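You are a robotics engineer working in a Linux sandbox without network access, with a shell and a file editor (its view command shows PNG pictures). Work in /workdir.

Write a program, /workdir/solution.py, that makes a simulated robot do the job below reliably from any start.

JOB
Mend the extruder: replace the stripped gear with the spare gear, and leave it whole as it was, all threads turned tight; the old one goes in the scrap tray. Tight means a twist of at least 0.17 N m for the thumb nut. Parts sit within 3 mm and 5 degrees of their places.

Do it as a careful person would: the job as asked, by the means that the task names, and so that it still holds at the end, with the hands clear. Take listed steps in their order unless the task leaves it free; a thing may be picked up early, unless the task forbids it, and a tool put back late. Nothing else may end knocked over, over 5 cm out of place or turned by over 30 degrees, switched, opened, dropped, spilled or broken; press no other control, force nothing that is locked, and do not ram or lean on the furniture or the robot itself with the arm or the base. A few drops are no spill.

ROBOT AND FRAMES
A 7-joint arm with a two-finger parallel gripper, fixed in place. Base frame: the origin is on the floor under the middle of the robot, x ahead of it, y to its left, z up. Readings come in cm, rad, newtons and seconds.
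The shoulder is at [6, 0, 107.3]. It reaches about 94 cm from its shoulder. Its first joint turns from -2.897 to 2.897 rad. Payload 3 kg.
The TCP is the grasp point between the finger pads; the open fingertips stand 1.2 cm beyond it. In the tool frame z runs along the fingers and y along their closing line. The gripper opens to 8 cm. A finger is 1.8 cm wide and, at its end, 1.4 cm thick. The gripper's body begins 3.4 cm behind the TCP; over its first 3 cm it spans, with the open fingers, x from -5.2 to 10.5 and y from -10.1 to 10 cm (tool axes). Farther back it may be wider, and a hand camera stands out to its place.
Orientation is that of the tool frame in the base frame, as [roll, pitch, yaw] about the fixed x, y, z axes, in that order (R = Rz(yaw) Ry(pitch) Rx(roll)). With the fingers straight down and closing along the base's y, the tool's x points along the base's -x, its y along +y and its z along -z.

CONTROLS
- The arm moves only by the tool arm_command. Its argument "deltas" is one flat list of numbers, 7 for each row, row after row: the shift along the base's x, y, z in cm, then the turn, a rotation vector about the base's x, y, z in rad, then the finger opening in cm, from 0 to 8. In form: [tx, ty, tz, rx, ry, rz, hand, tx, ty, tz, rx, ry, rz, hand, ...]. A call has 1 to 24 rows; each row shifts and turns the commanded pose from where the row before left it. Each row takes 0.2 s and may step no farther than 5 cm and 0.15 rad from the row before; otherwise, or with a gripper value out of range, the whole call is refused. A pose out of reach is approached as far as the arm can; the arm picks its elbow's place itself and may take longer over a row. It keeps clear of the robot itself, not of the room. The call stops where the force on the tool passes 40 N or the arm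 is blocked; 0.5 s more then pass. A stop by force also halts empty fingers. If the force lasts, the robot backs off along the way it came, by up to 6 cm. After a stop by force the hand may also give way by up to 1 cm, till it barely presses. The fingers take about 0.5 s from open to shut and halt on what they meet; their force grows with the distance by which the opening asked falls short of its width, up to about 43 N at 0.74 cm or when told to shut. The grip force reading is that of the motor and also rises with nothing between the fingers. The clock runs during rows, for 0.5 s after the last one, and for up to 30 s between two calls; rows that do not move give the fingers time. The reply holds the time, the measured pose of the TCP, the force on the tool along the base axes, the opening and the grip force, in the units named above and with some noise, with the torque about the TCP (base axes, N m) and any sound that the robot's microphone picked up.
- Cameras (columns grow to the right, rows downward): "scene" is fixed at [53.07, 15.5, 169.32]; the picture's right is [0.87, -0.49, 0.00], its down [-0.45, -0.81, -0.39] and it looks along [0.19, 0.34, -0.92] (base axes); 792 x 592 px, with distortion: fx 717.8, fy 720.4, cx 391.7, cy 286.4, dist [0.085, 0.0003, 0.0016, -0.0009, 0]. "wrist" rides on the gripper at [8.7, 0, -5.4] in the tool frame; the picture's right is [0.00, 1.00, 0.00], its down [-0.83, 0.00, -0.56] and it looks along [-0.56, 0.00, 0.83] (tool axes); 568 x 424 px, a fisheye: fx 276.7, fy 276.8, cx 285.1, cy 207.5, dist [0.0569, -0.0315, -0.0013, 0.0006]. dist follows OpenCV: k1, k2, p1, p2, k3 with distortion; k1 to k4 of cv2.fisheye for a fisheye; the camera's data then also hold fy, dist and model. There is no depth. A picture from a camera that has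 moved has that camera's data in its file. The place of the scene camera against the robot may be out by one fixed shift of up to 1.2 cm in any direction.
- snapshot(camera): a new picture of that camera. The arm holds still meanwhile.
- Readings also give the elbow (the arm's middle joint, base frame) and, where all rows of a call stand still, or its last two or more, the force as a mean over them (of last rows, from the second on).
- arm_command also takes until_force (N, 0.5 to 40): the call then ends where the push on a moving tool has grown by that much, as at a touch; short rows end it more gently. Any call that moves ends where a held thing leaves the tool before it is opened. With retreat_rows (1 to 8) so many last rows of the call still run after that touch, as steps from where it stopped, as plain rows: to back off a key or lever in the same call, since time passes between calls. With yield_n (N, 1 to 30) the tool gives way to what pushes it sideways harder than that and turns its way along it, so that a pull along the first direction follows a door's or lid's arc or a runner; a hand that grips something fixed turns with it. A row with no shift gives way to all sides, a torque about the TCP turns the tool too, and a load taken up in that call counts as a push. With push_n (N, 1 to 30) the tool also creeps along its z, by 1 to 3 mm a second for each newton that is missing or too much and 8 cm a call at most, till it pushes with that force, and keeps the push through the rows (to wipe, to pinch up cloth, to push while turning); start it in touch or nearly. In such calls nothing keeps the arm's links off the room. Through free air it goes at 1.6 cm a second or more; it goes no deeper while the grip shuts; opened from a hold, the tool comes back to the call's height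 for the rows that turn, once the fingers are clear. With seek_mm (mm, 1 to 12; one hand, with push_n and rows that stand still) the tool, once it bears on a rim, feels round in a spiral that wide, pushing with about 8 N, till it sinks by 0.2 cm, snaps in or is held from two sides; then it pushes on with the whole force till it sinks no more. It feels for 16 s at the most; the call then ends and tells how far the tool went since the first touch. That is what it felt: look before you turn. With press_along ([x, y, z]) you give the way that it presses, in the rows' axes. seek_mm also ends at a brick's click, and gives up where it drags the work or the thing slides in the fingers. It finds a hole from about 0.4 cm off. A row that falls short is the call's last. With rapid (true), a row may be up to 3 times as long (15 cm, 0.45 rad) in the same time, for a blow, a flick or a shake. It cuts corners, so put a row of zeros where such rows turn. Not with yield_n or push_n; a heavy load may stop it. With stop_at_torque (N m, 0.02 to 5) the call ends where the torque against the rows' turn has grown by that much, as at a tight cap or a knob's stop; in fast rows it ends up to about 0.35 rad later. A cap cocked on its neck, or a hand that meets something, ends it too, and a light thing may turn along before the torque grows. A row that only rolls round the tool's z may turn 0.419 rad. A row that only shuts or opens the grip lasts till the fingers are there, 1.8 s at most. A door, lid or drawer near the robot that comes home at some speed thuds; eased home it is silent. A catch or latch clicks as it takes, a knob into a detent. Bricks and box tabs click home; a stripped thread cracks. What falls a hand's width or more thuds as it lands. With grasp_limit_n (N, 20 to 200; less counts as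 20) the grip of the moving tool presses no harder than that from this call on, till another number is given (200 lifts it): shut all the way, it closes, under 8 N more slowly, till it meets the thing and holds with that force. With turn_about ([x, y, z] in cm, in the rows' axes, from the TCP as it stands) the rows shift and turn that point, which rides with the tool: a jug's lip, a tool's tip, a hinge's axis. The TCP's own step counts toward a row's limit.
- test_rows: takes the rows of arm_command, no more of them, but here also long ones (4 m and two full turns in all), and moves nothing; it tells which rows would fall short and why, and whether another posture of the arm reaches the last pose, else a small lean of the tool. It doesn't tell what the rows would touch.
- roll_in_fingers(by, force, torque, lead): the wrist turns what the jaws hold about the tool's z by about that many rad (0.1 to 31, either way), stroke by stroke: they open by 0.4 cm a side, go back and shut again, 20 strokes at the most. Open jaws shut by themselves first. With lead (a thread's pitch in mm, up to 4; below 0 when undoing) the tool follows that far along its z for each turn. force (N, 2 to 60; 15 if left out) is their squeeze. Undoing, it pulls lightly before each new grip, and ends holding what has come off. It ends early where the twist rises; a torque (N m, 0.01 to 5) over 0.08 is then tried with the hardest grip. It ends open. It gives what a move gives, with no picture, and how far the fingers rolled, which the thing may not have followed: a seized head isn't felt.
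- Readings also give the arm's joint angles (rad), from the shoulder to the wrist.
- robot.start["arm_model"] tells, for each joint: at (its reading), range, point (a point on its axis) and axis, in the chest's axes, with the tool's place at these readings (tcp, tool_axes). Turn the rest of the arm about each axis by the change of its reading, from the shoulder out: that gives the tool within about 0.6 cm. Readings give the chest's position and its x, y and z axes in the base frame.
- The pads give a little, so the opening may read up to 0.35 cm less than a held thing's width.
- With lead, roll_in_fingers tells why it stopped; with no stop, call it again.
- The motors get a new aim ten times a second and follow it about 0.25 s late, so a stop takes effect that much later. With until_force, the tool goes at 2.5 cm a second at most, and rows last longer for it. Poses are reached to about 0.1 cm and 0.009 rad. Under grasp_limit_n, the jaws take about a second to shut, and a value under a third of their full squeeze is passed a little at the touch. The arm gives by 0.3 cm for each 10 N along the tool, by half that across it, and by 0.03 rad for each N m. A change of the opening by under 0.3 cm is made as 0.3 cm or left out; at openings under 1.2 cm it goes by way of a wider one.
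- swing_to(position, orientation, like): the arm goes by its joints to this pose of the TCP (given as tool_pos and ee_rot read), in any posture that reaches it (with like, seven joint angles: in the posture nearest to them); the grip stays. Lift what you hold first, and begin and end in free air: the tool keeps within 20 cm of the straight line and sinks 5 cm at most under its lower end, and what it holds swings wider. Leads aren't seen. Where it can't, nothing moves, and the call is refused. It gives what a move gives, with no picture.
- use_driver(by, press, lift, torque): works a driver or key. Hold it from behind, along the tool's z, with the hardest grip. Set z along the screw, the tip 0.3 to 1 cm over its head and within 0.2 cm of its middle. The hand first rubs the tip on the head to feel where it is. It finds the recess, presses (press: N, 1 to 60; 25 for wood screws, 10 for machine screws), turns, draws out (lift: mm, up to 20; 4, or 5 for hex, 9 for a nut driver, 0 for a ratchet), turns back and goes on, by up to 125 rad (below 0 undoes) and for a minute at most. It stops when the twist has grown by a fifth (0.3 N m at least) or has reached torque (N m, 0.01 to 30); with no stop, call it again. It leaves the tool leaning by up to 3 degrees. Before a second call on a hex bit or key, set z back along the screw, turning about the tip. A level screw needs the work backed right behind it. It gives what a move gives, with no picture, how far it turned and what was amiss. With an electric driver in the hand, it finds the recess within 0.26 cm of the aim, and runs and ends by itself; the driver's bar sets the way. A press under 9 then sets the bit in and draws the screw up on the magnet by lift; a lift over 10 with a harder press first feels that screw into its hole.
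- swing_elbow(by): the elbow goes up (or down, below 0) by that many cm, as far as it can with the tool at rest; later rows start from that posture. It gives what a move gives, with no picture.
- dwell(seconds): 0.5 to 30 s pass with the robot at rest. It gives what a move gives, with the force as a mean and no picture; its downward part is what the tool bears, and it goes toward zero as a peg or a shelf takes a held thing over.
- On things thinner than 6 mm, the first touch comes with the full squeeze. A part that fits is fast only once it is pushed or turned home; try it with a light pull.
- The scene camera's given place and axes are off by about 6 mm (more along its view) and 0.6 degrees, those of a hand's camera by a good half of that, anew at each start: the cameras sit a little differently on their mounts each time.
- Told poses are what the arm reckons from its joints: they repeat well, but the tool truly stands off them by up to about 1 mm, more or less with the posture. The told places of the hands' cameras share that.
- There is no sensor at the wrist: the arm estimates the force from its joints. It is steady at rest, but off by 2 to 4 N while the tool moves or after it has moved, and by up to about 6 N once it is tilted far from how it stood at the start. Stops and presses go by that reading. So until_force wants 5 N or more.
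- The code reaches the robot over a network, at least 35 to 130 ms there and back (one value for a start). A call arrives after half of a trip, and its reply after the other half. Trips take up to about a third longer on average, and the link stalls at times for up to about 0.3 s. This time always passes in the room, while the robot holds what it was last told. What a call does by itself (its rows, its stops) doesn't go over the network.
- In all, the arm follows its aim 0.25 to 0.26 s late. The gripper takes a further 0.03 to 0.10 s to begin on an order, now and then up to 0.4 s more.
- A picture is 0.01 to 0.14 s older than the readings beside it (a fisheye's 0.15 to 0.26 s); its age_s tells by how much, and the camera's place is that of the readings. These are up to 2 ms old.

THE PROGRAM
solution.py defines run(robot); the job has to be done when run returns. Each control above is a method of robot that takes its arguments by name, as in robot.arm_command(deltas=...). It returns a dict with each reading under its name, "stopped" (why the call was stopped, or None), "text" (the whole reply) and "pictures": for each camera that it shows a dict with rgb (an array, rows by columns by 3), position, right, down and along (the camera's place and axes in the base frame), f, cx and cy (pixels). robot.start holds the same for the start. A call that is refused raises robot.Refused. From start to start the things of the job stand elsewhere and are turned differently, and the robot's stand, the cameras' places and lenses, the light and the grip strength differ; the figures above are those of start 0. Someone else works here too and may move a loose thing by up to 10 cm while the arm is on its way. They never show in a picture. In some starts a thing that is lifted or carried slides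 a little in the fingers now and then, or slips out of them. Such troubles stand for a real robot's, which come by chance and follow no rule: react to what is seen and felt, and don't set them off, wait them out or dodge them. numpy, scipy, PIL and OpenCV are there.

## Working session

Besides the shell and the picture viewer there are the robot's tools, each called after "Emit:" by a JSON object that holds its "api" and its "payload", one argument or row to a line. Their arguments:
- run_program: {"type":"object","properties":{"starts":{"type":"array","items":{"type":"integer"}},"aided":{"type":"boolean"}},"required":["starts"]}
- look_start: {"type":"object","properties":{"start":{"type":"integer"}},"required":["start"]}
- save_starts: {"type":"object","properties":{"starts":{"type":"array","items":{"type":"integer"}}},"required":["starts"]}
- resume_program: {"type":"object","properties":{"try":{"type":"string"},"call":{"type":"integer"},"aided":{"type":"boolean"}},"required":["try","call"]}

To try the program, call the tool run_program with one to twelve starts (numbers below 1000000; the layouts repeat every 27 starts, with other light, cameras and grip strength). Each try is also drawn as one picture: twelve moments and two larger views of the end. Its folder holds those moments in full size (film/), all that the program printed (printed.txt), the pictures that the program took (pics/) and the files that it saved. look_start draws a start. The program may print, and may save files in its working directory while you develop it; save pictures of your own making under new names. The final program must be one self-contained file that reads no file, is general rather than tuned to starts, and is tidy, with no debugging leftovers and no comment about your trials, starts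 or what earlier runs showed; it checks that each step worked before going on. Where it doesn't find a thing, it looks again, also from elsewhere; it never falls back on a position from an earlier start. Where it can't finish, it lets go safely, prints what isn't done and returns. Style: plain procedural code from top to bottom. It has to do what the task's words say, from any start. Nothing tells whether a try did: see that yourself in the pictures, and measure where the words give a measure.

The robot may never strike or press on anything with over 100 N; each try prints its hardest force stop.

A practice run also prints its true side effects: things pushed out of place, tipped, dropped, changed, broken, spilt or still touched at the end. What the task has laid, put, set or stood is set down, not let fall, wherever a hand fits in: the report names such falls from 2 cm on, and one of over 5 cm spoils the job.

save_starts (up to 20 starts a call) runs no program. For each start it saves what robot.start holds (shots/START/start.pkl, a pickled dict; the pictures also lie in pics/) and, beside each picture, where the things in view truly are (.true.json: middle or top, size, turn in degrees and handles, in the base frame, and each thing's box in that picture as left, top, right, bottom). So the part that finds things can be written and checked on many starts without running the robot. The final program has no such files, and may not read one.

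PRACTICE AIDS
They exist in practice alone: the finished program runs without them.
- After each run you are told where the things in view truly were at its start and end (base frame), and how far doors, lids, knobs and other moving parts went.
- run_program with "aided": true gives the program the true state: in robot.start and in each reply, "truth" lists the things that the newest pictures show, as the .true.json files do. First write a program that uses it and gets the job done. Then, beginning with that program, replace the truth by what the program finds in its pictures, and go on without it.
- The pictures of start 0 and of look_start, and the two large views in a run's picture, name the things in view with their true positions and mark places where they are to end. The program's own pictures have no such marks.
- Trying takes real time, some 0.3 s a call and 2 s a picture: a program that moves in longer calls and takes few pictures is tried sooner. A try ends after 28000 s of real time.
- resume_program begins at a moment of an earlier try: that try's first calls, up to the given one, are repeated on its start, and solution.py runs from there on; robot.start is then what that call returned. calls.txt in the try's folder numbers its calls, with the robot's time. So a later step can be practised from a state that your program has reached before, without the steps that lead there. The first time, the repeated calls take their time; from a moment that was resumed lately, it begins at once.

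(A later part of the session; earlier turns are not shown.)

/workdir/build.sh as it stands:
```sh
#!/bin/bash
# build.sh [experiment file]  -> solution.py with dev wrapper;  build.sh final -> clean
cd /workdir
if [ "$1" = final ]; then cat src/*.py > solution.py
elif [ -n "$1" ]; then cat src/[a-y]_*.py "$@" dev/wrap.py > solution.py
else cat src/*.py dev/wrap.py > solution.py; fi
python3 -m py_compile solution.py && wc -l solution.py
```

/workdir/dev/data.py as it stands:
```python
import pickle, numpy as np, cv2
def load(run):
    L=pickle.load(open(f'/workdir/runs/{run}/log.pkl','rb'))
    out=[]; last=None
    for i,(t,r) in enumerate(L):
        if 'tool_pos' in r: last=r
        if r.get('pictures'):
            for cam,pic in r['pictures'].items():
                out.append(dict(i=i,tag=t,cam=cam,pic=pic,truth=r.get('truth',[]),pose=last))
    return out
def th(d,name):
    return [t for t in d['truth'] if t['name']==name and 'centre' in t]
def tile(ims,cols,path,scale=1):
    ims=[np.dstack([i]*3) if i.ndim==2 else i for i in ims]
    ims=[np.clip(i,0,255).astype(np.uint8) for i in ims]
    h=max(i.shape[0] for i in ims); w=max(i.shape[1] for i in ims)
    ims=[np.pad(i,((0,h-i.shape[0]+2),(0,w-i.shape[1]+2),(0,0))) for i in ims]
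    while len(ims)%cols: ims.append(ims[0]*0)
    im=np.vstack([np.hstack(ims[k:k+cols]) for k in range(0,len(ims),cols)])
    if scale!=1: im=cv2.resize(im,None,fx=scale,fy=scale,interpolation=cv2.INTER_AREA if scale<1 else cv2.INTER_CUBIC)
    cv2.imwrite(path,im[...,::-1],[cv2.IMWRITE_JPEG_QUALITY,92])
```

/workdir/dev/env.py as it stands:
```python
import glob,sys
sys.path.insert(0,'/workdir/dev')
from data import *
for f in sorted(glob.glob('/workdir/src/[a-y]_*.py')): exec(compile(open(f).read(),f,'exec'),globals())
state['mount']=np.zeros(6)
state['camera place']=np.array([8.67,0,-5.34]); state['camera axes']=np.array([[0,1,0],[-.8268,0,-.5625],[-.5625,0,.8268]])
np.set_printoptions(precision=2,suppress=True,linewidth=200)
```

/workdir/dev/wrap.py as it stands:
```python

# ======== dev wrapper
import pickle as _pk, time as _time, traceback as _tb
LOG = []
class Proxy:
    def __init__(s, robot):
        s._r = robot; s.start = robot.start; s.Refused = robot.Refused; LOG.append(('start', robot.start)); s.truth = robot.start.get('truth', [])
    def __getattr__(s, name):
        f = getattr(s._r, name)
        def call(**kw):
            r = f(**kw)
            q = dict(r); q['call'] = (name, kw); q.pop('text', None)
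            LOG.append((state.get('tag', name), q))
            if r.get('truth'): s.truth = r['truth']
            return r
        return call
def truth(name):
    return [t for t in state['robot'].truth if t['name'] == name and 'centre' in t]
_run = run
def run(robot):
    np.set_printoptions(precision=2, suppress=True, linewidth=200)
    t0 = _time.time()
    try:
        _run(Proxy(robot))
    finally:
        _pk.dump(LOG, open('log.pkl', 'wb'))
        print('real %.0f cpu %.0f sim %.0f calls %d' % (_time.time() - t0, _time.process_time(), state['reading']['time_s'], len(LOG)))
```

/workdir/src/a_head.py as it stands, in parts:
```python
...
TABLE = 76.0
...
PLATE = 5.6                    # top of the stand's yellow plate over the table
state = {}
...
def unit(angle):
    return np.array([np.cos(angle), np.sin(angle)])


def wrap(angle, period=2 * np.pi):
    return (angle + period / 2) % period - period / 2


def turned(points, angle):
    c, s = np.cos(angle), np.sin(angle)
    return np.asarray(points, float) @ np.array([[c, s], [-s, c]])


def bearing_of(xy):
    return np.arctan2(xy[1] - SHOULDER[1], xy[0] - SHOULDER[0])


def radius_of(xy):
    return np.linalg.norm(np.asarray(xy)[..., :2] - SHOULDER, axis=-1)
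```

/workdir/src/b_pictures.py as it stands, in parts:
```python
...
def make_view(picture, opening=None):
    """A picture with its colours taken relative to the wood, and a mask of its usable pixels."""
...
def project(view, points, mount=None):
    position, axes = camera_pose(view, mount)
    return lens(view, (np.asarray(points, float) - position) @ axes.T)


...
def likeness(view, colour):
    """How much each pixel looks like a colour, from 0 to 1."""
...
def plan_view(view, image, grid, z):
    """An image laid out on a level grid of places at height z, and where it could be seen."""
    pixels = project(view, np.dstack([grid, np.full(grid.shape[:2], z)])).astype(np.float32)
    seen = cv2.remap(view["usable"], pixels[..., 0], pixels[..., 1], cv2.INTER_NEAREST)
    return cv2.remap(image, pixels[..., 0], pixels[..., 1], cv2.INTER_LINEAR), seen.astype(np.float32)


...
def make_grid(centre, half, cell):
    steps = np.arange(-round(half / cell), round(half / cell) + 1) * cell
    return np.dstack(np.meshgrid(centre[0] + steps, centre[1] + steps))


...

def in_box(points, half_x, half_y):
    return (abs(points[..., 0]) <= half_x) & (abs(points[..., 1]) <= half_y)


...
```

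View /tmp/m.jpg

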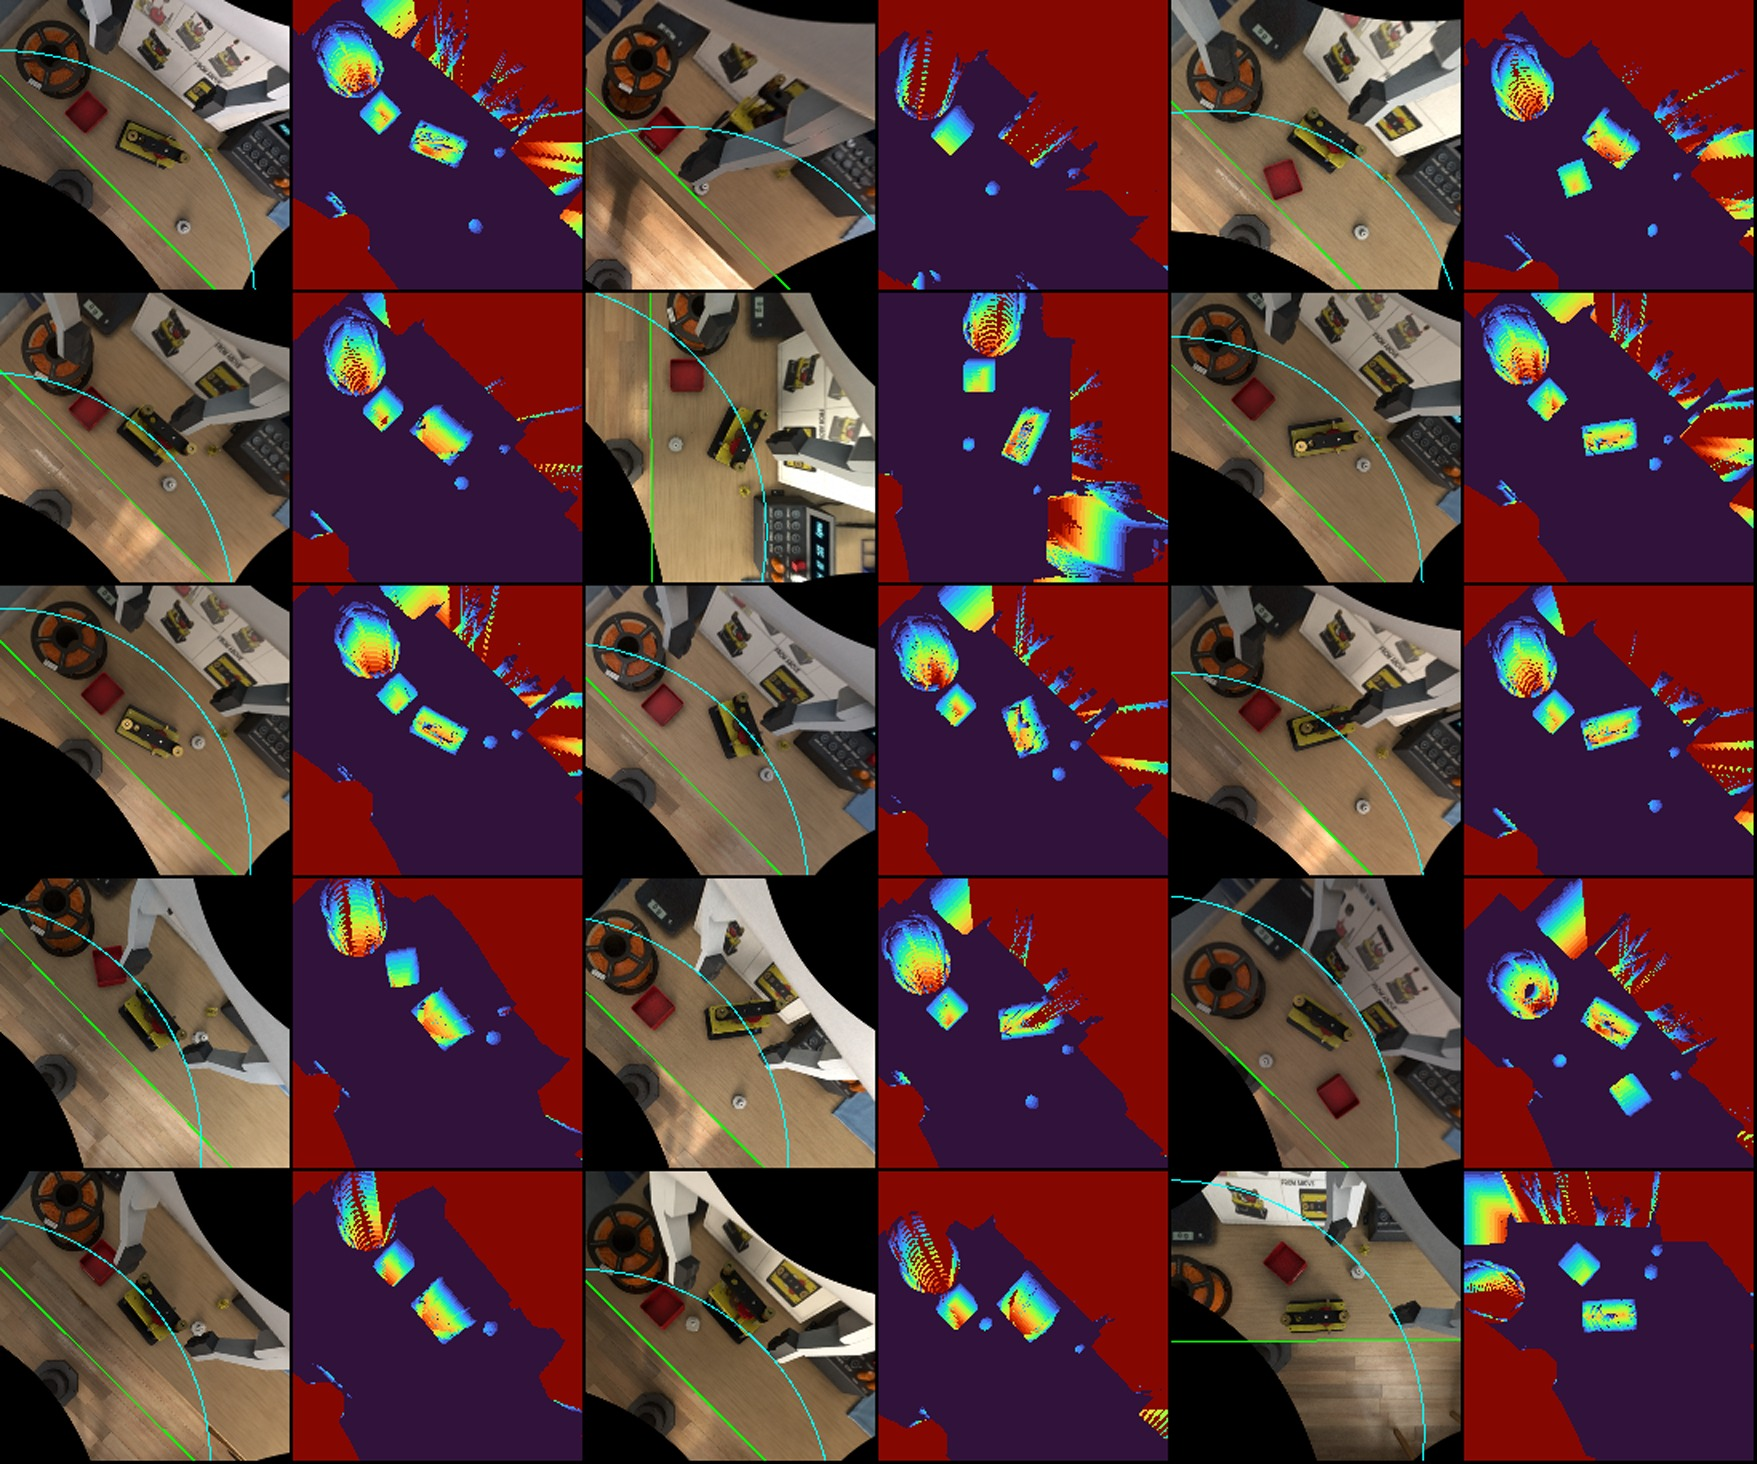

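```bash
cd /workdir/dev && python3 - <<'E'
exec(open('env.py').read())
L=pickle.load(open('../runs/011_start2/log.pkl','rb'))
for t,r in L[:16]:
    if 'tool_pos' in r: print(t,r['tool_pos'],r['ee_rot'],r['joint angles'],len(r.get('call',(0,{'deltas':[]}))[1]['deltas'])//7,r['stopped'],{k:v for k,v in r.items() if k not in ('tool_pos','ee_rot','joint angles','call','stopped','time_s','ft_force','torque','grip_width','finger_force','elbow','chest position','chest axes','truth','pictures','arm_model','mean force','text') and not k.startswith('joints allow')})
E
grep -i "short" -r ../runs/011_start2/*.txt | head -3
```

```text
start [-20.79, 35.46, 103.25] [-3.141, -0.002, 3.14] [1.009, -0.632, 1.122, 2.426, 0.637, 1.115, 1.728] 0 None {}
survey [-9.57, 50.45, 104.78] [3.142, -0.204, -2.171] [-0.054, -1.248, 1.307, 1.953, 1.192, 1.885, 0.103] 16 None {'out of reach, approached as far as the arm can': "row 8 (row 8: the arm would meet the robot's body; short by 1.4 cm and 0.07 rad)"}
survey [-3.99, 46.01, 104.75] [3.11, -0.169, -2.274] [-0.072, -1.518, 1.145, 2.166, 1.306, 2.058, -0.009] 10 None {'out of reach, approached as far as the arm can': "row 3 (row 3: the arm would meet the robot's body; short by 3.1 cm and 0.052 rad)"}
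survey [-1.21, 46.5, 104.82] [3.119, -0.189, -2.316] [-0.133, -1.484, 1.157, 2.152, 1.279, 2.051, -0.023] 10 None {'out of reach, approached as far as the arm can': "row 1 (row 1: the arm would meet the robot's body; short by 0.6 cm and 0.017 rad)"}
survey [-2.31, 47.87, 104.8] [3.122, -0.189, -2.295] [-0.138, -1.456, 1.18, 2.101, 1.283, 2.032, -0.002] 8 None {'out of reach, approached as far as the arm can': "row 1 (row 1: the arm would meet the robot's body; short by 1.5 cm and 0.017 rad)"}
survey [-19.45, 52.04, 104.77] [3.121, -0.185, -2.035] [-0.07, -1.431, 1.246, 1.782, 1.41, 2.033, 0.152] 8 None {}
calib [-10.27, 56.6, 94.8] [3.054, 0.002, -2.145] [-0.072, -1.415, 1.475, 1.995, 1.477, 1.587, 0.072] 7 None {}
calib [-10.26, 56.7, 90.79] [2.986, 0.181, 2.887] [0.009, -1.456, 1.585, 1.991, 1.312, 1.332, 1.428] 13 None {}
calib [-9.98, 57.69, 90.79] [2.984, 0.183, -2.15] [0.003, -1.314, 1.639, 2.094, 1.531, 1.194, 0.03] 13 None {}
```

```bash
cd /workdir && cat > src/d_bench.py <<'E'

# ---------------------------------------------------------------- the bench

CELL = 0.5                     # of the bench's maps


def find_table_edge(views, centre):
    """The table's front edge as (normal, distance): the one straight line that all views agree on.

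    The floor is wooden as well, but its lines shift from view to view on the table's plane.
    """
    depths = np.arange(-45, -3, 0.25)

    def scores(angle):
        grid = centre + turned(np.dstack(np.meshgrid(depths, np.arange(-36, 36, 0.5))), angle)
        profiles, weights = [], []
        for view in views:
            tint, seen = plan_view(view, view["tint"] * np.float32([4, 4, 1]), grid, TABLE)
            seen = cv2.erode(seen * (plan_view(view, likeness(view, "wood"), grid, TABLE)[0] > 0.1), np.ones((3, 5)))
            slope = np.linalg.norm(ndimage.gaussian_filter(tint, (4, 1.2, 0), order=(0, 1, 0)), axis=-1)
            profiles.append((seen * np.minimum(slope, 0.03)).sum(0) / (seen.sum(0) + 5))
            weights.append(np.minimum(seen.sum(0) / 40, 1))
        agreed = np.exp(np.average(np.log(np.array(profiles) + 1e-3), 0, np.array(weights) + 0.02))
        behind = ndimage.minimum_filter1d(agreed, 9, origin=-4)
        return (agreed / (behind + 0.002)) * np.minimum(np.sum(weights, 0) / 2, 1)

    def best_of(angles):
        table = np.array([scores(angle) for angle in angles])
        row, column = np.unravel_index(table.argmax(), table.shape)
        state["dbg"] = table[row]
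        return angles[row], depths[column], table.max()

    angle = best_of(bearing_of(centre) + np.radians(np.arange(-70, 70, 1.5)))[0]
    angle, depth, score = best_of(angle + np.radians(np.arange(-1.5, 1.6, 0.5)))
    return unit(angle), unit(angle) @ centre + depth, score


def carve_heights(views, grid):
    """How high things may stand at each place: all is empty through which some view sees wood."""
    woods = [cv2.morphologyEx((likeness(view, "wood") > 0.4) * view["usable"], cv2.MORPH_OPEN, np.ones((6, 6)))
             for view in views]
    standing = np.ones(grid.shape[:2], bool)
    heights = np.zeros(grid.shape[:2])
    for z in np.arange(0.0, 18.0, 1.0):
        standing &= sum(plan_view(view, wood, grid, TABLE + z)[0] for view, wood in zip(views, woods)) == 0
        heights[standing] = z + 1
    return heights
E
cd dev && cat > t_edge.py <<'E'
exec(open('env.py').read())
import time,sys
ims=[]
for run in sys.argv[1:]:
    D=[d for d in load(run) if d['tag']=='survey']
    V=[make_view(d['pic'],8) for d in D]
    p=np.array(th(D[0],'extruder stand')[0]['centre'])
    n,dist,score=find_table_edge(V,p[:2])
    pr=state['dbg'].copy(); k=pr.argmax(); pr[max(k-7,0):k+8]=0
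    grid=make_grid(p,45,CELL); H=carve_heights(V,grid)
    print(run,'edge %.1f %.1f score %.2f second %.2f'%(np.degrees(np.arctan2(n[1],n[0])),dist,score,pr.max()))
    im=plan_view(V[-1],V[-1]['rgb'],grid,76)[0].copy(); im[abs(grid@n-dist)<.25]=(0,255,0); im[abs(radius_of(grid)-79)<.25]=(0,255,255)
    ims+= [im[::-1],cv2.applyColorMap((H*14).astype(np.uint8),cv2.COLORMAP_TURBO)[::-1,:,::-1]]
tile(ims,8,'/tmp/m.jpg',1.2)
E
python3 t_edge.py 011_start{1,3,4,5,6,7,8,9} 010_start{0,13,16,17,23,25}; python3 - <<'E'
import pickle,numpy as np
print([(s,)+tuple(np.round(pickle.load(open(f'/workdir/shots/{s}/start.pkl','rb'))['joint angles'],1)[[1,2,4]].tolist()) for s in range(40)])
E
```

```text
011_start1 edge 45.5 54.1 score 3.21 second 1.58
011_start3 edge 45.3 53.7 score 2.28 second 2.00
011_start4 edge 45.2 64.5 score 3.61 second 2.35
011_start5 edge 0.6 49.1 score 3.04 second 1.88
011_start6 edge 45.3 53.7 score 3.36 second 1.65
011_start7 edge 45.0 53.3 score 3.43 second 1.65
011_start8 edge 45.6 58.9 score 3.25 second 1.71
011_start9 edge 45.5 59.1 score 3.23 second 1.58
010_start0 edge 45.2 64.1 score 3.16 second 1.79
010_start13 edge 45.3 54.2 score 2.89 second 2.00
010_start16 edge 45.4 44.0 score 2.90 second 1.88
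010_start17 edge 45.7 69.2 score 3.18 second 1.36
010_start23 edge 44.4 58.7 score 2.82 second 2.00
010_start25 edge -8.1 11.4 score 2.29 second 2.08
[(0, -0.2, 0.0, 0.0), (1, -0.1, 0.0, 0.0), (2, -0.6, 1.1, 0.6), (3, -0.5, 0.0, 0.0), (4, -0.1, 0.0, 0.0), (5, -0.2, 0.0, 0.0), (6, 0.0, 0.0, -0.0), (7, -0.1, 0.0, 0.0), (8, -0.1, 0.0, 0.0), (9, -0.6, -0.1, -0.0), (10, -0.2, 0.0, 0.0), (11, -0.3, 0.0, 0.0), (12, -0.6, 0.0, 0.0), (13, -0.6, 0.0, 0.0), (14, -0.5, 0.0, 0.0), (15, -0.3, -0.2, -0.1), (16, -0.0, 0.0, 0.0), (17, -0.3, 0.0, 0.0), (18, -0.1, 0.0, 0.0), (19, 0.0, -0.0, 0.0), (20, -0.1, 0.0, 0.0), (21, -0.2, 0.0, 0.0), (22, -0.1, -0.0, -0.0), (23, -0.4, 0.3, 0.1), (24, -0.3, 0.0, -0.0), (25, -0.4, 0.3, 0.1), (26, -0.3, 0.0, 0.0), (27, -0.1, 0.0, 0.0), (28, -0.4, 0.1, 0.1), (29, -0.2, 0.5, 0.1), (30, -0.2, 0.5, 0.1), (31, -0.6, 0.0, 0.0), (32, -0.6, -0.0, -0.0), (33, -0.5, 0.4, 0.2), (34, -0.4, -0.0, -0.0), (35, -0.1, 0.0, 0.0), (36, -0.3, 0.0, 0.0), (37, -0.1, 0.2, 0.0), (38, -0.5, 0.0, 0.0), (39, -0.2, 0.0, 0.0)]
```

View /tmp/m.jpg

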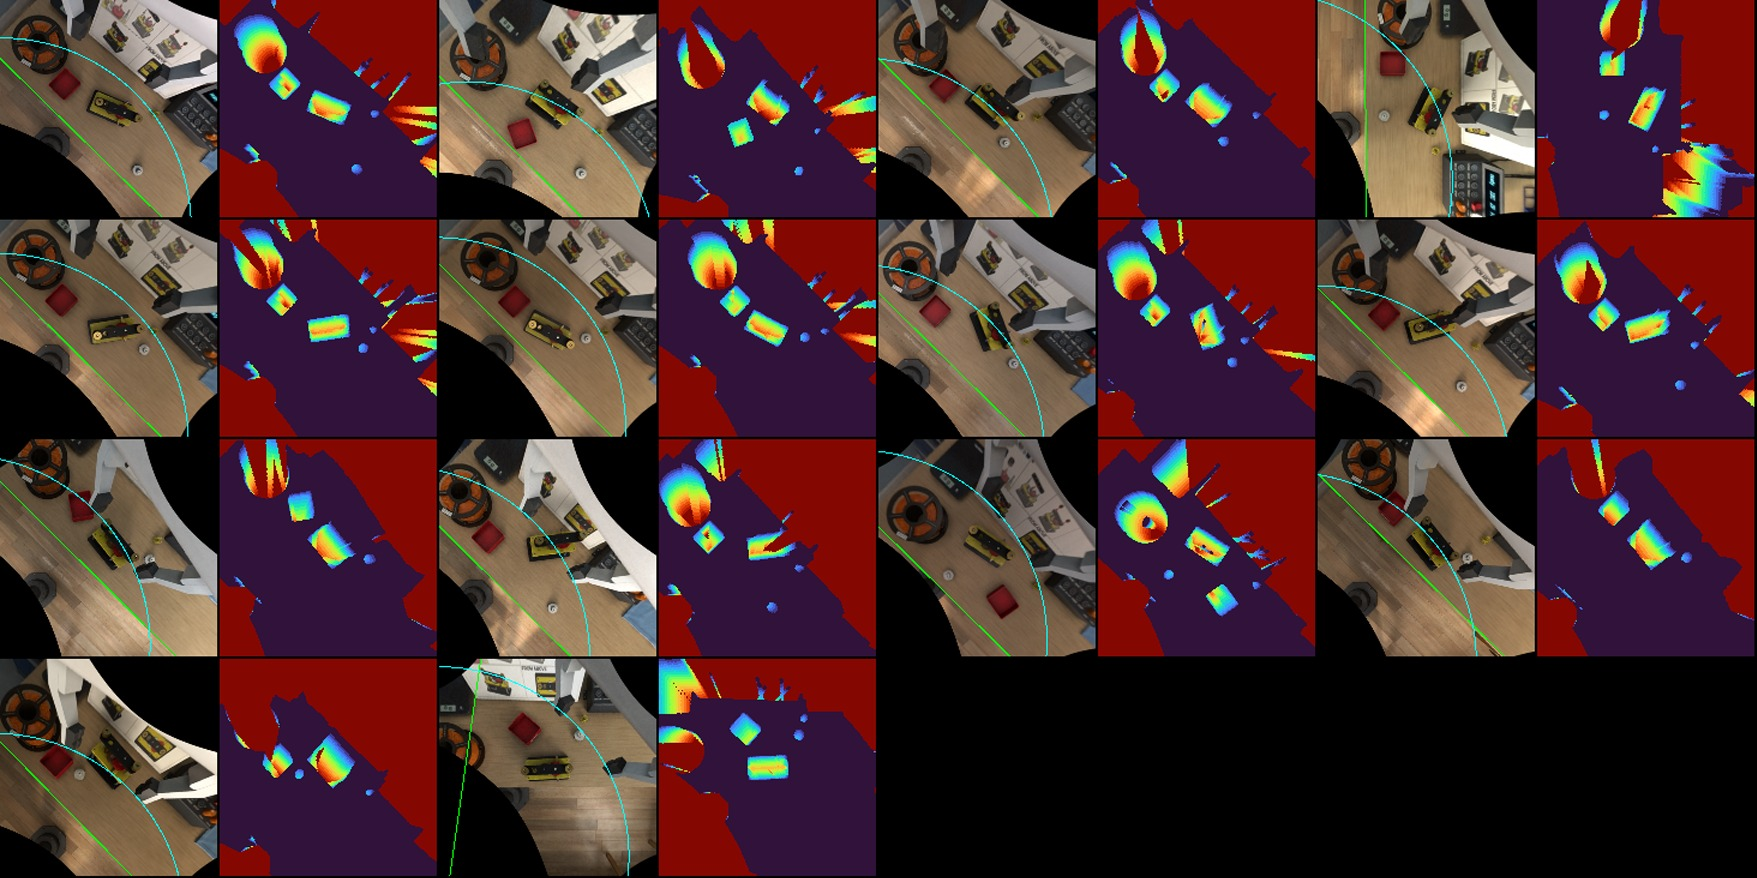

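```bash
cd /workdir/dev && cat > t2.py <<'E'
exec(open('env.py').read())
import time,sys
ims=[]
for run in sys.argv[1:]:
    D=[d for d in load(run) if d['tag']=='survey']
    V=[make_view(d['pic'],8) for d in D]
    p=np.array(th(D[0],'extruder stand')[0]['centre'])
    grid=make_grid(p,45,.25)
    B=[];W=[]
    for v in V:
        t,seen=plan_view(v,v['tint']*np.float32([4,4,1]),grid,76)
        w=cv2.erode(seen*(plan_view(v,likeness(v,'wood'),grid,76)[0]>.1),np.ones((5,5)))[...,None]
        sm=lambda s:cv2.GaussianBlur(t*w,(0,0),s)/(cv2.GaussianBlur(w,(0,0),s)[...,None]+1e-6)
        B.append(sm(1.5)-sm(8)); W.append(w)
    B=np.array(B);W=np.array(W); n=W.sum(0); m=(B*W).sum(0)/np.maximum(n,1)
    sd=np.sqrt((((B-m)**2*W).sum(0)/np.maximum(n-1,1)).sum(-1))
    im=cv2.applyColorMap(np.clip(sd*255/.06,0,255).astype(np.uint8),cv2.COLORMAP_TURBO)[...,::-1].copy(); im[n[...,0]<2]=0
    ims.append(im[::-1])
tile(ims,5,'/tmp/m.jpg',.9)
E
python3 t2.py 011_start{1,3,4,5,6,7,8,9} 010_start{0,13,16,17,23,25}
```

```text
(no output)
```

View /tmp/m.jpg

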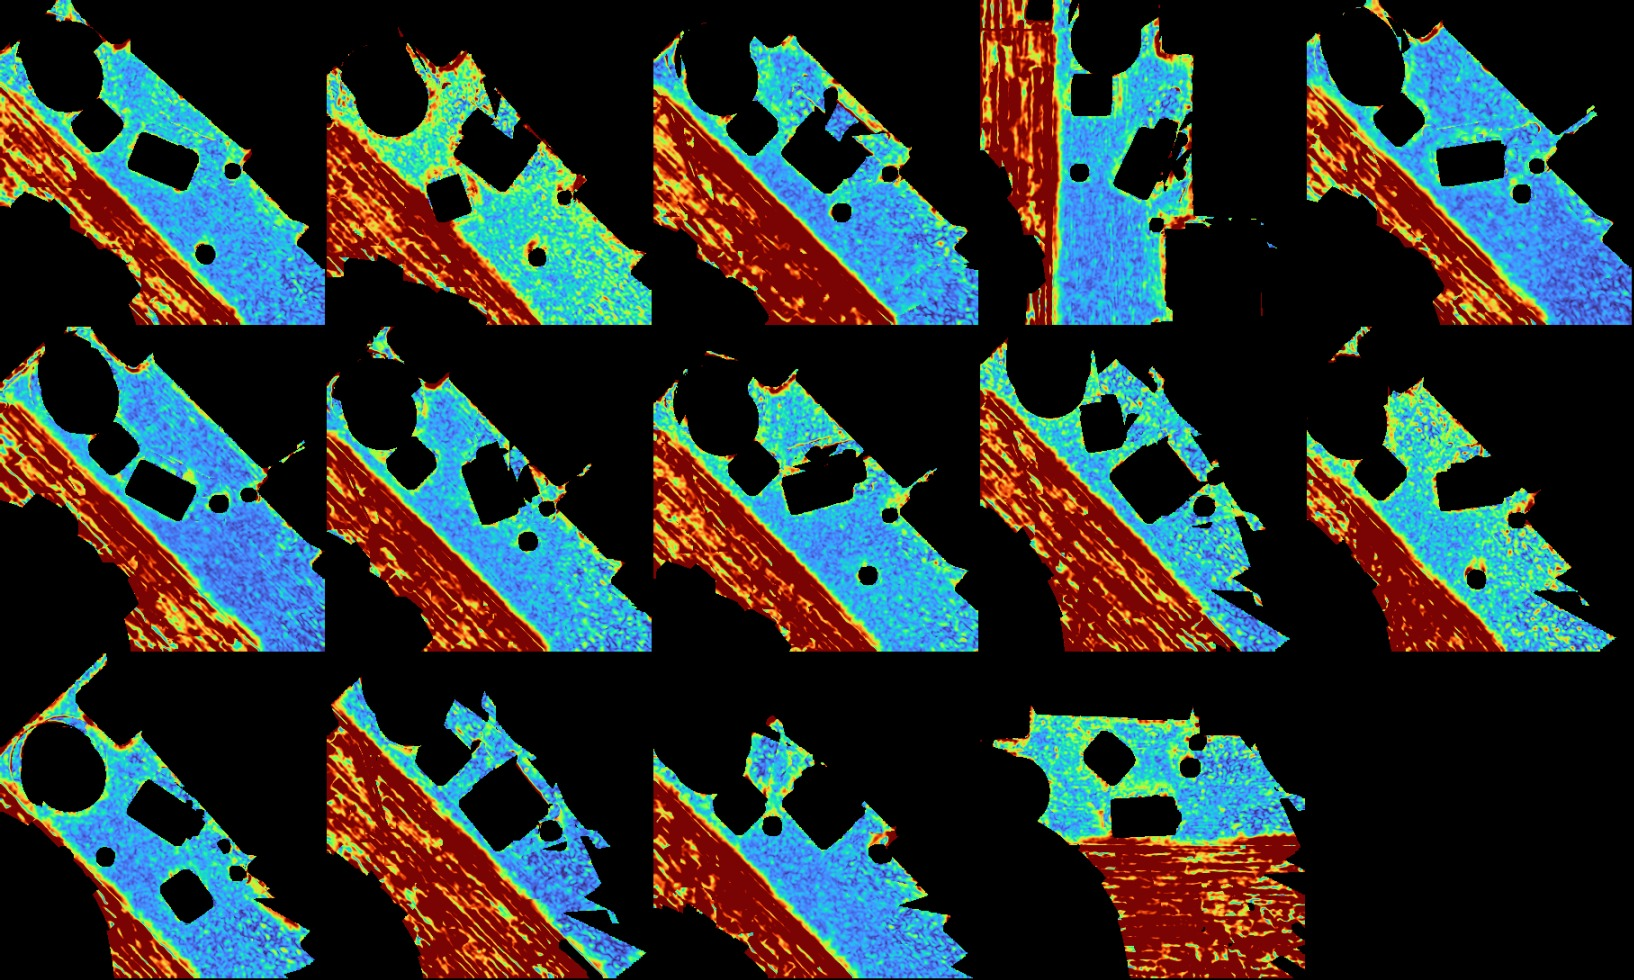

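```bash
cd /workdir && python3 - <<'E'
s=open('src/d_bench.py').read()
a=s.index('def find_table_edge'); b=s.index('def carve_heights')
s=s[:a]+'''def find_table_edge(views, centre):
    """The table's front edge as (normal, distance), or None.

    The floor is wooden as well, but only on the table do the views agree about the grain.
    """
    grid = make_grid(centre, 45, 0.25)
    grains, weights = [], []
    for view in views:
        tint, seen = plan_view(view, view["tint"] * np.float32([4, 4, 1]), grid, TABLE)
        wood = plan_view(view, likeness(view, "wood"), grid, TABLE)[0] > 0.1
        weights.append(cv2.erode(seen * wood, np.ones((5, 5)))[..., None])
        grains.append(smoothed(tint, weights[-1], 1.5) - smoothed(tint, weights[-1], 8))
    grains, weights = np.array(grains), np.array(weights)
    count = weights.sum(0)
    squares = ((grains - (grains * weights).sum(0) / np.maximum(count, 1)) ** 2 * weights).sum(0)
    known = count[..., 0] >= 2
    discord = np.log(np.clip((squares / np.maximum(count - 1, 1)).sum(-1)[known], 1e-4, 5e-3))
    best = (0.0, None)
    for angle in bearing_of(centre) + np.radians(np.arange(-85, 85, 0.5)):
        depth = grid[known] @ unit(angle)
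        slot = ((depth - depth.min()) / 0.25).astype(int)
        before = np.cumsum(np.bincount(slot))
        excess = np.cumsum(np.bincount(slot, discord - discord.mean()))
        split = excess / np.sqrt(before * (len(slot) - before) + 1) / discord.std()
        if split.max() > best[0]:
            best = (split.max(), (unit(angle), depth.min() + 0.25 * split.argmax()))
    state["dbg"] = best[0]
    return best[1] if best[0] > 0.4 else None


'''+s[b:]
open('src/d_bench.py','w').write(s)
s=open('src/b_pictures.py').read()
s=s.replace('''def in_box(''','''def smoothed(image, weight, sigma):
    """An image blurred over its weighted pixels alone."""
    blurred = cv2.GaussianBlur(image * weight, (0, 0), sigma).reshape(image.shape)
    return blurred / (cv2.GaussianBlur(weight, (0, 0), sigma).reshape(weight.shape) + 1e-6)


def in_box(''')
open('src/b_pictures.py','w').write(s)
E
cd dev && python3 - <<'E'
exec(open('env.py').read())
for run in [f'011_start{s}' for s in range(1,10)]+[f'010_start{s}' for s in (0,13,16,17,23,25)]:
    D=[d for d in load(run) if d['tag']=='survey']
    V=[make_view(d['pic'],8) for d in D]
    p=np.array(th(D[0],'extruder stand')[0]['centre'])
    n,dist=find_table_edge(V,p[:2])
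    print(run,'edge %.1f %.1f score %.2f'%(np.degrees(np.arctan2(n[1],n[0])),dist,state['dbg']),end=' | ')
D=load('007_start1'); ims=[]
for d in D:
    if d['i'] in (3,26,49,72,76,83,95,99,106): ims.append(cv2.resize((255*(d['pic']['rgb'][90:350,140:430]/255.)**.7).astype(np.uint8),None,fx=2,fy=2,interpolation=cv2.INTER_CUBIC))
tile(ims,3,'/tmp/m.jpg')
E
```

```text
011_start1 edge 45.0 56.1 score 0.85 | 011_start2 edge 45.3 44.1 score 0.89 | 011_start3 edge 44.8 55.5 score 0.77 | 011_start4 edge 45.2 66.7 score 0.88 | 011_start5 edge 0.1 50.4 score 0.84 | 011_start6 edge 44.8 55.8 score 0.88 | 011_start7 edge 44.5 55.1 score 0.87 | 011_start8 edge 45.6 60.9 score 0.87 | 011_start9 edge 45.0 61.2 score 0.86 | 010_start0 edge 43.7 66.2 score 0.86 | 010_start13 edge 44.3 56.4 score 0.82 | 010_start16 edge 44.4 45.8 score 0.75 | 010_start17 edge 44.7 70.8 score 0.88 | 010_start23 edge 43.9 60.6 score 0.89 | 010_start25 edge 90.9 29.9 score 0.85 | 
```

View /tmp/m.jpg

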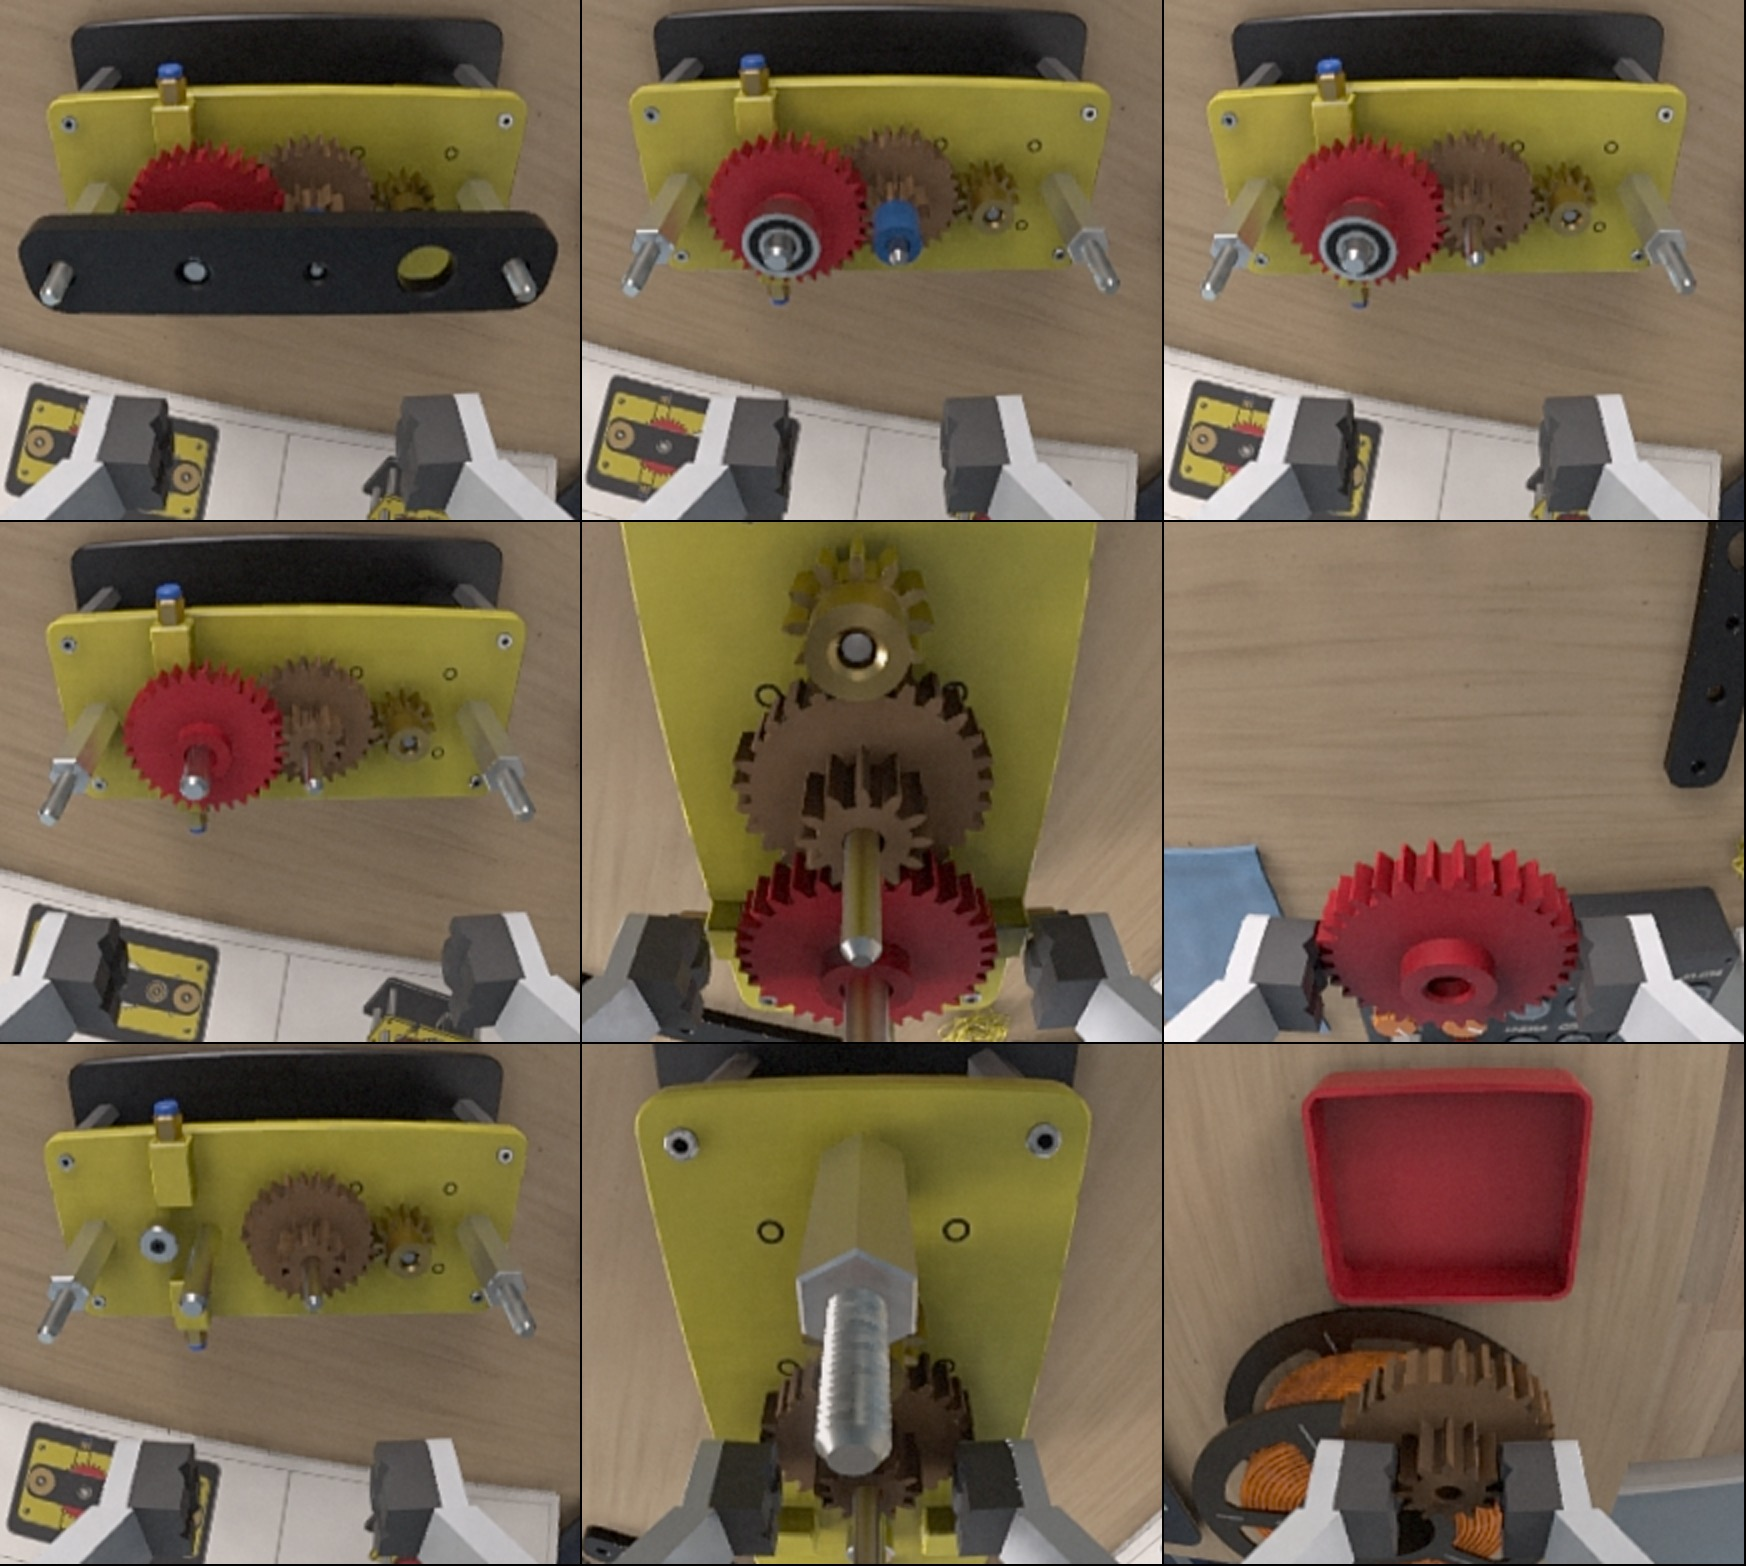

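```bash
cd /workdir
cat > src/c_models.py <<'E'

# ---------------------------------------------------------------- the shapes of the things
# A shape is a list of upright prisms: (outline, low, high, name of the top, name of the side).

def disc(radius, at=(0, 0), corners=24):
    return at + radius * unit(np.arange(corners) * 2 * np.pi / corners).T


def slab(half_x, half_y, rounding, at=(0, 0)):
    """A rectangle with round corners; its sides have many points, as the fisheye bends them."""
    points = []
    for quarter, (a, b) in enumerate([(half_x, half_y), (half_y, half_x)] * 2):
        side = np.c_[np.full(9, a), np.linspace(rounding - b, b - rounding, 9)]
        corner = (a - rounding, b - rounding) + rounding * unit(np.linspace(0, np.pi / 2, 6)[1:-1]).T
        points.append(turned(np.vstack([side, corner]), quarter * np.pi / 2))
    return np.vstack(points) + at


def wheel(teeth, first=0.0):
    """A gear's outline; its first tooth lies so many pitches from the x axis."""
    pitch_radius = 0.075 * teeth
    flank = [(-0.18, -0.14), (0.0, -0.11), (0.15, -0.04), (0.15, 0.04), (0.0, 0.11), (-0.18, 0.14)]
    return np.array([(pitch_radius + out) * unit((k + first) * 2 * np.pi / teeth + across / pitch_radius)
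                     for k in range(teeth) for out, across in flank])


def mark(outline, z, name):
    return outline, z, z, name, name


def placed(shape, pose):
    return [(turned(outline, pose[3]) + pose[:2], low + pose[2], high + pose[2], top, side)
            for outline, low, high, top, side in shape]


def gear_shape(colour):
    return [(wheel(28, 0.5), 0, 1.0, colour, colour + " side"), (wheel(12), 1.0, 2.0, colour, colour + " side"),
            mark(disc(0.24), 2.0, "bore")]


def stand_shape(G={}):
    g = lambda k, v: G.get(k, v)
    shape = [(slab(8.5, 5.0, g("br", 0.8)), 0, g("bh", 0.4), "base", "base"),
             (slab(g("px", 7.7), g("py", 3.6), g("pr", 0.6)), PLATE - g("pt", 0.3), PLATE, "plate", "plate side")]
    for x in (-1, 1):
        shape += [(disc(0.58, (6.4 * x, 0), 6), PLATE, 9.1, "post", "post side"),
                  (disc(0.3, (6.4 * x, 0), 12), 9.1, 11.0, "post", "stud"),
                  (slab(g("gw", 0.6), 1.1, 0.05, (g("gx", 3.35), 2.4 * x)), PLATE, g("gh", 6.5), "plate", "guide"),
                  (slab(0.35, 0.5, 0.05, (g("gx", 3.35), 4.0 * x)), PLATE + 0.15, 6.35, "fitting", "fitting")]
        for y in (-1, 1):
            screw, ring = (g("sx", 7.0) * x, g("sy", 2.8) * y), (g("rx", -3.8) + 1.55 * x, 1.55 * y)
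            shape += [(disc(g("sr", 0.27), screw, 12), PLATE, g("sh", 5.8), "screw", "screw side"), mark(disc(0.13, screw, 12), g("sh", 5.8), "socket"),
                      mark(disc(0.23, ring, 12), PLATE, "ring"), mark(disc(0.14, ring, 12), PLATE, "plate")]
    return shape + [(wheel(12) + (-3.8, 0), PLATE, 6.6, "pinion", "pinion side"),
                    (disc(0.65, (-3.8, 0)), 6.6, 7.5, "pinion", "pinion side"),
                    (disc(0.2, (-0.8, 0), 12), PLATE, 9.8, "post", "axle"),
                    (disc(0.3, (2.5, 0), 12), PLATE, 9.8, "post", "axle")]


NUT = [(disc(1.17), 0, 1.4, "nut", "nut side"), mark(disc(0.36), 1.4, "bore")]
COVER = [(slab(7.6, 1.5, 1.0), 0, 0.8, "cover", "cover side"), mark(disc(0.75, (-3.8, 0)), 0.8, "window")]
SPACER = [(disc(0.7), 0, 1.4, "spacer", "spacer side"), mark(disc(0.26), 1.4, "bore")]
BEARING = [(disc(1.1), 0, 0.9, "steel", "steel side"), mark(disc(0.88), 0.9, "seal"),
           mark(disc(0.58), 0.9, "steel"), mark(disc(0.38), 0.9, "bore")]
DRIVE = [(disc(0.8), 0, 1.0, "drive", "drive side"), (wheel(32, 0.5), 1.0, 2.0, "drive", "drive side"),
         (disc(0.8), 2.0, 2.5, "drive", "drive side"), mark(disc(0.36), 2.5, "bore")]


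# ---------------------------------------------------------------- fitting shapes to pictures

def paint(view, shape, window, scale, mount):
    """Which face of a shape each point of a window shows (0 for none), at so many points a pixel."""
    left, top, right, bottom = window
    names = sorted({name for prism in shape for name in prism[3:]})
    canvas = np.zeros(((bottom - top) * scale, (right - left) * scale), np.uint8)
    shape = sorted(shape, key=lambda prism: prism[2])
    rims = [np.c_[prism[0], np.full(len(prism[0]), z)] for prism in shape for z in prism[1:3]]
    pixels = (project(view, np.vstack(rims), mount) - (left, top) + 0.5) * scale - 0.5
    rims = np.split(np.round(pixels * 16).astype(np.int32), np.cumsum([len(rim) for rim in rims]))
    for (_, low, high, top_name, side_name), lower, upper in zip(shape, rims[::2], rims[1::2]):
        if high > low:
            for quad in np.stack([upper, np.roll(upper, 1, 0), np.roll(lower, 1, 0), lower], 1):
                cv2.fillConvexPoly(canvas, quad, names.index(side_name) + 1, cv2.LINE_8, 4)
        cv2.fillPoly(canvas, [upper], names.index(top_name) + 1, cv2.LINE_8, 4)
    return canvas, names


def window_round(view, shape, margin):
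    corners = np.vstack([np.c_[prism[0], np.full(len(prism[0]), z)] for prism in shape for z in prism[1:3]])
    pixels, size = project(view, corners), view["usable"].shape[::-1]
    low = np.clip(pixels.min(0) - margin, 0, np.array(size) - 8).astype(int)
    return (*low, *np.clip(pixels.max(0) + margin, low + 8, size).astype(int))


def compare(view, scene, values, steps, blur):
    """Paint scene(values), colour its faces to suit the picture, and compare the edges of both.

    Returns the share of the picture's edges that is explained, and the normal equations
    for the values that have a step.
    """
    shape, mount = scene(values)
    window = left, top, right, bottom = window_round(view, shape, 4 * blur + 4)
    size, scale = (right - left, bottom - top), 1 if blur > 3 else 3
    usable = view["usable"][top:bottom, left:right, None].astype(np.float32)

    def edges(image, softness):
        return smoothed(image, usable, np.hypot(blur, softness)) - smoothed(image, usable, 3 * blur)

    def shrunk(image):
        return cv2.resize(image, size, interpolation=cv2.INTER_AREA)

    red, green, blue = np.moveaxis(view["rgb"][top:bottom, left:right].astype(np.float32), -1, 0)
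    seen = edges(np.dstack([(red + green + blue) / 3, 1.5 * (red - green), 1.5 * (green - blue)]), 0)
    canvas, names = paint(view, shape, window, scale, mount)
    faces = np.dstack([shrunk((canvas == k + 1).astype(np.float32)) for k in range(len(names))])
    near = (cv2.GaussianBlur(faces.sum(-1), (0, 0), 1.5 * blur) > 0.03) & (usable[..., 0] > 0)
    if near.sum() < 30:
        return 0.0, 0.0, 0.0
    faces, seen, weight = edges(faces, 0.8)[near], seen[near], np.ones((near.sum(), 1), np.float32)
    for _ in range(3):
        colours = np.linalg.solve(faces.T @ (weight * faces) + 0.05 * np.eye(len(names)), faces.T @ (weight * seen))
        error = seen - faces @ colours
        spread = (error ** 2).sum(-1, keepdims=True)
        weight = 1 / (1 + spread / (4 * spread.mean()))
    palette = np.vstack([np.zeros(3), colours]).astype(np.float32)
    slopes = np.zeros((len(values), *error.shape))
    for k in np.nonzero(steps)[0]:
        step = np.eye(len(values))[k] * steps[k] * blur
        ahead, behind = (shrunk(palette[paint(view, *scene(values + sign * step)[:1], window, scale, scene(values + sign * step)[1])[0]]) for sign in (1, -1))
        slopes[k] = edges(ahead - behind, 0.8)[near] / (2 * step[k])
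    weight = weight / (spread.mean() * 20 * blur ** 2)
    state["dbg"] = (window, near, seen, error, canvas)
    return (1 - spread.sum() / (seen ** 2).sum(), np.einsum("ipc,jpc->ij", slopes * weight, slopes),
            np.einsum("ipc,pc->i", slopes * weight, error))


def fit(views, scene, guess, steps, doubt, blurs):
    """The values for which scene(values) suits the views best, and how well it suits each.

    Steps are changes that move the painting by about half a pixel; doubt is how far off the guess may be.
    """
    guess, steps = np.array(guess, float), np.array(steps, float)
    values, firmness = guess.copy(), np.diag(1 / np.array(doubt, float) ** 2)
    for blur in blurs:
        shares, normals, pulls = zip(*[compare(view, scene, values, steps, blur) for view in views])
        change = np.linalg.solve(sum(normals) + firmness, sum(pulls) + firmness @ (guess - values))
        values += 1.3 * change
    return values, np.array(shares)
E
cd dev && python3 - <<'E'
exec(open('env.py').read())
import json,collections
U=collections.defaultdict(list)
for s in range(27):
    T=[t for t in json.load(open(f'../shots/{s}/pics/000_scene.true.json'))['things'] if 'centre' in t]
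    st=[t for t in T if t['name']=='extruder stand'][0]
    for t in T:
        q=turned(np.array(t['centre'][:2])-st['centre'][:2],-np.radians(st['yaw']))
        if np.hypot(*q)<8: U[t['name']+('+' if q[0]>6 else '')].append(q)
for k,v in U.items(): print(k,len(v),np.mean(v,0).round(3).tolist())
E
```

```text
extruder stand 27 [0.0, 0.0]
motor pinion 27 [-3.812, -0.013]
drive gear 27 [2.534, -0.02]
gear cover 27 [0.0, 0.0]
thumb nut 27 [-6.41, -0.002]
thumb nut+ 27 [6.396, -0.013]
stripped gear 27 [-0.789, -0.01]
axle spacer 6 [-0.78, -0.014]
thrust bearing 7 [2.528, -0.035]
```

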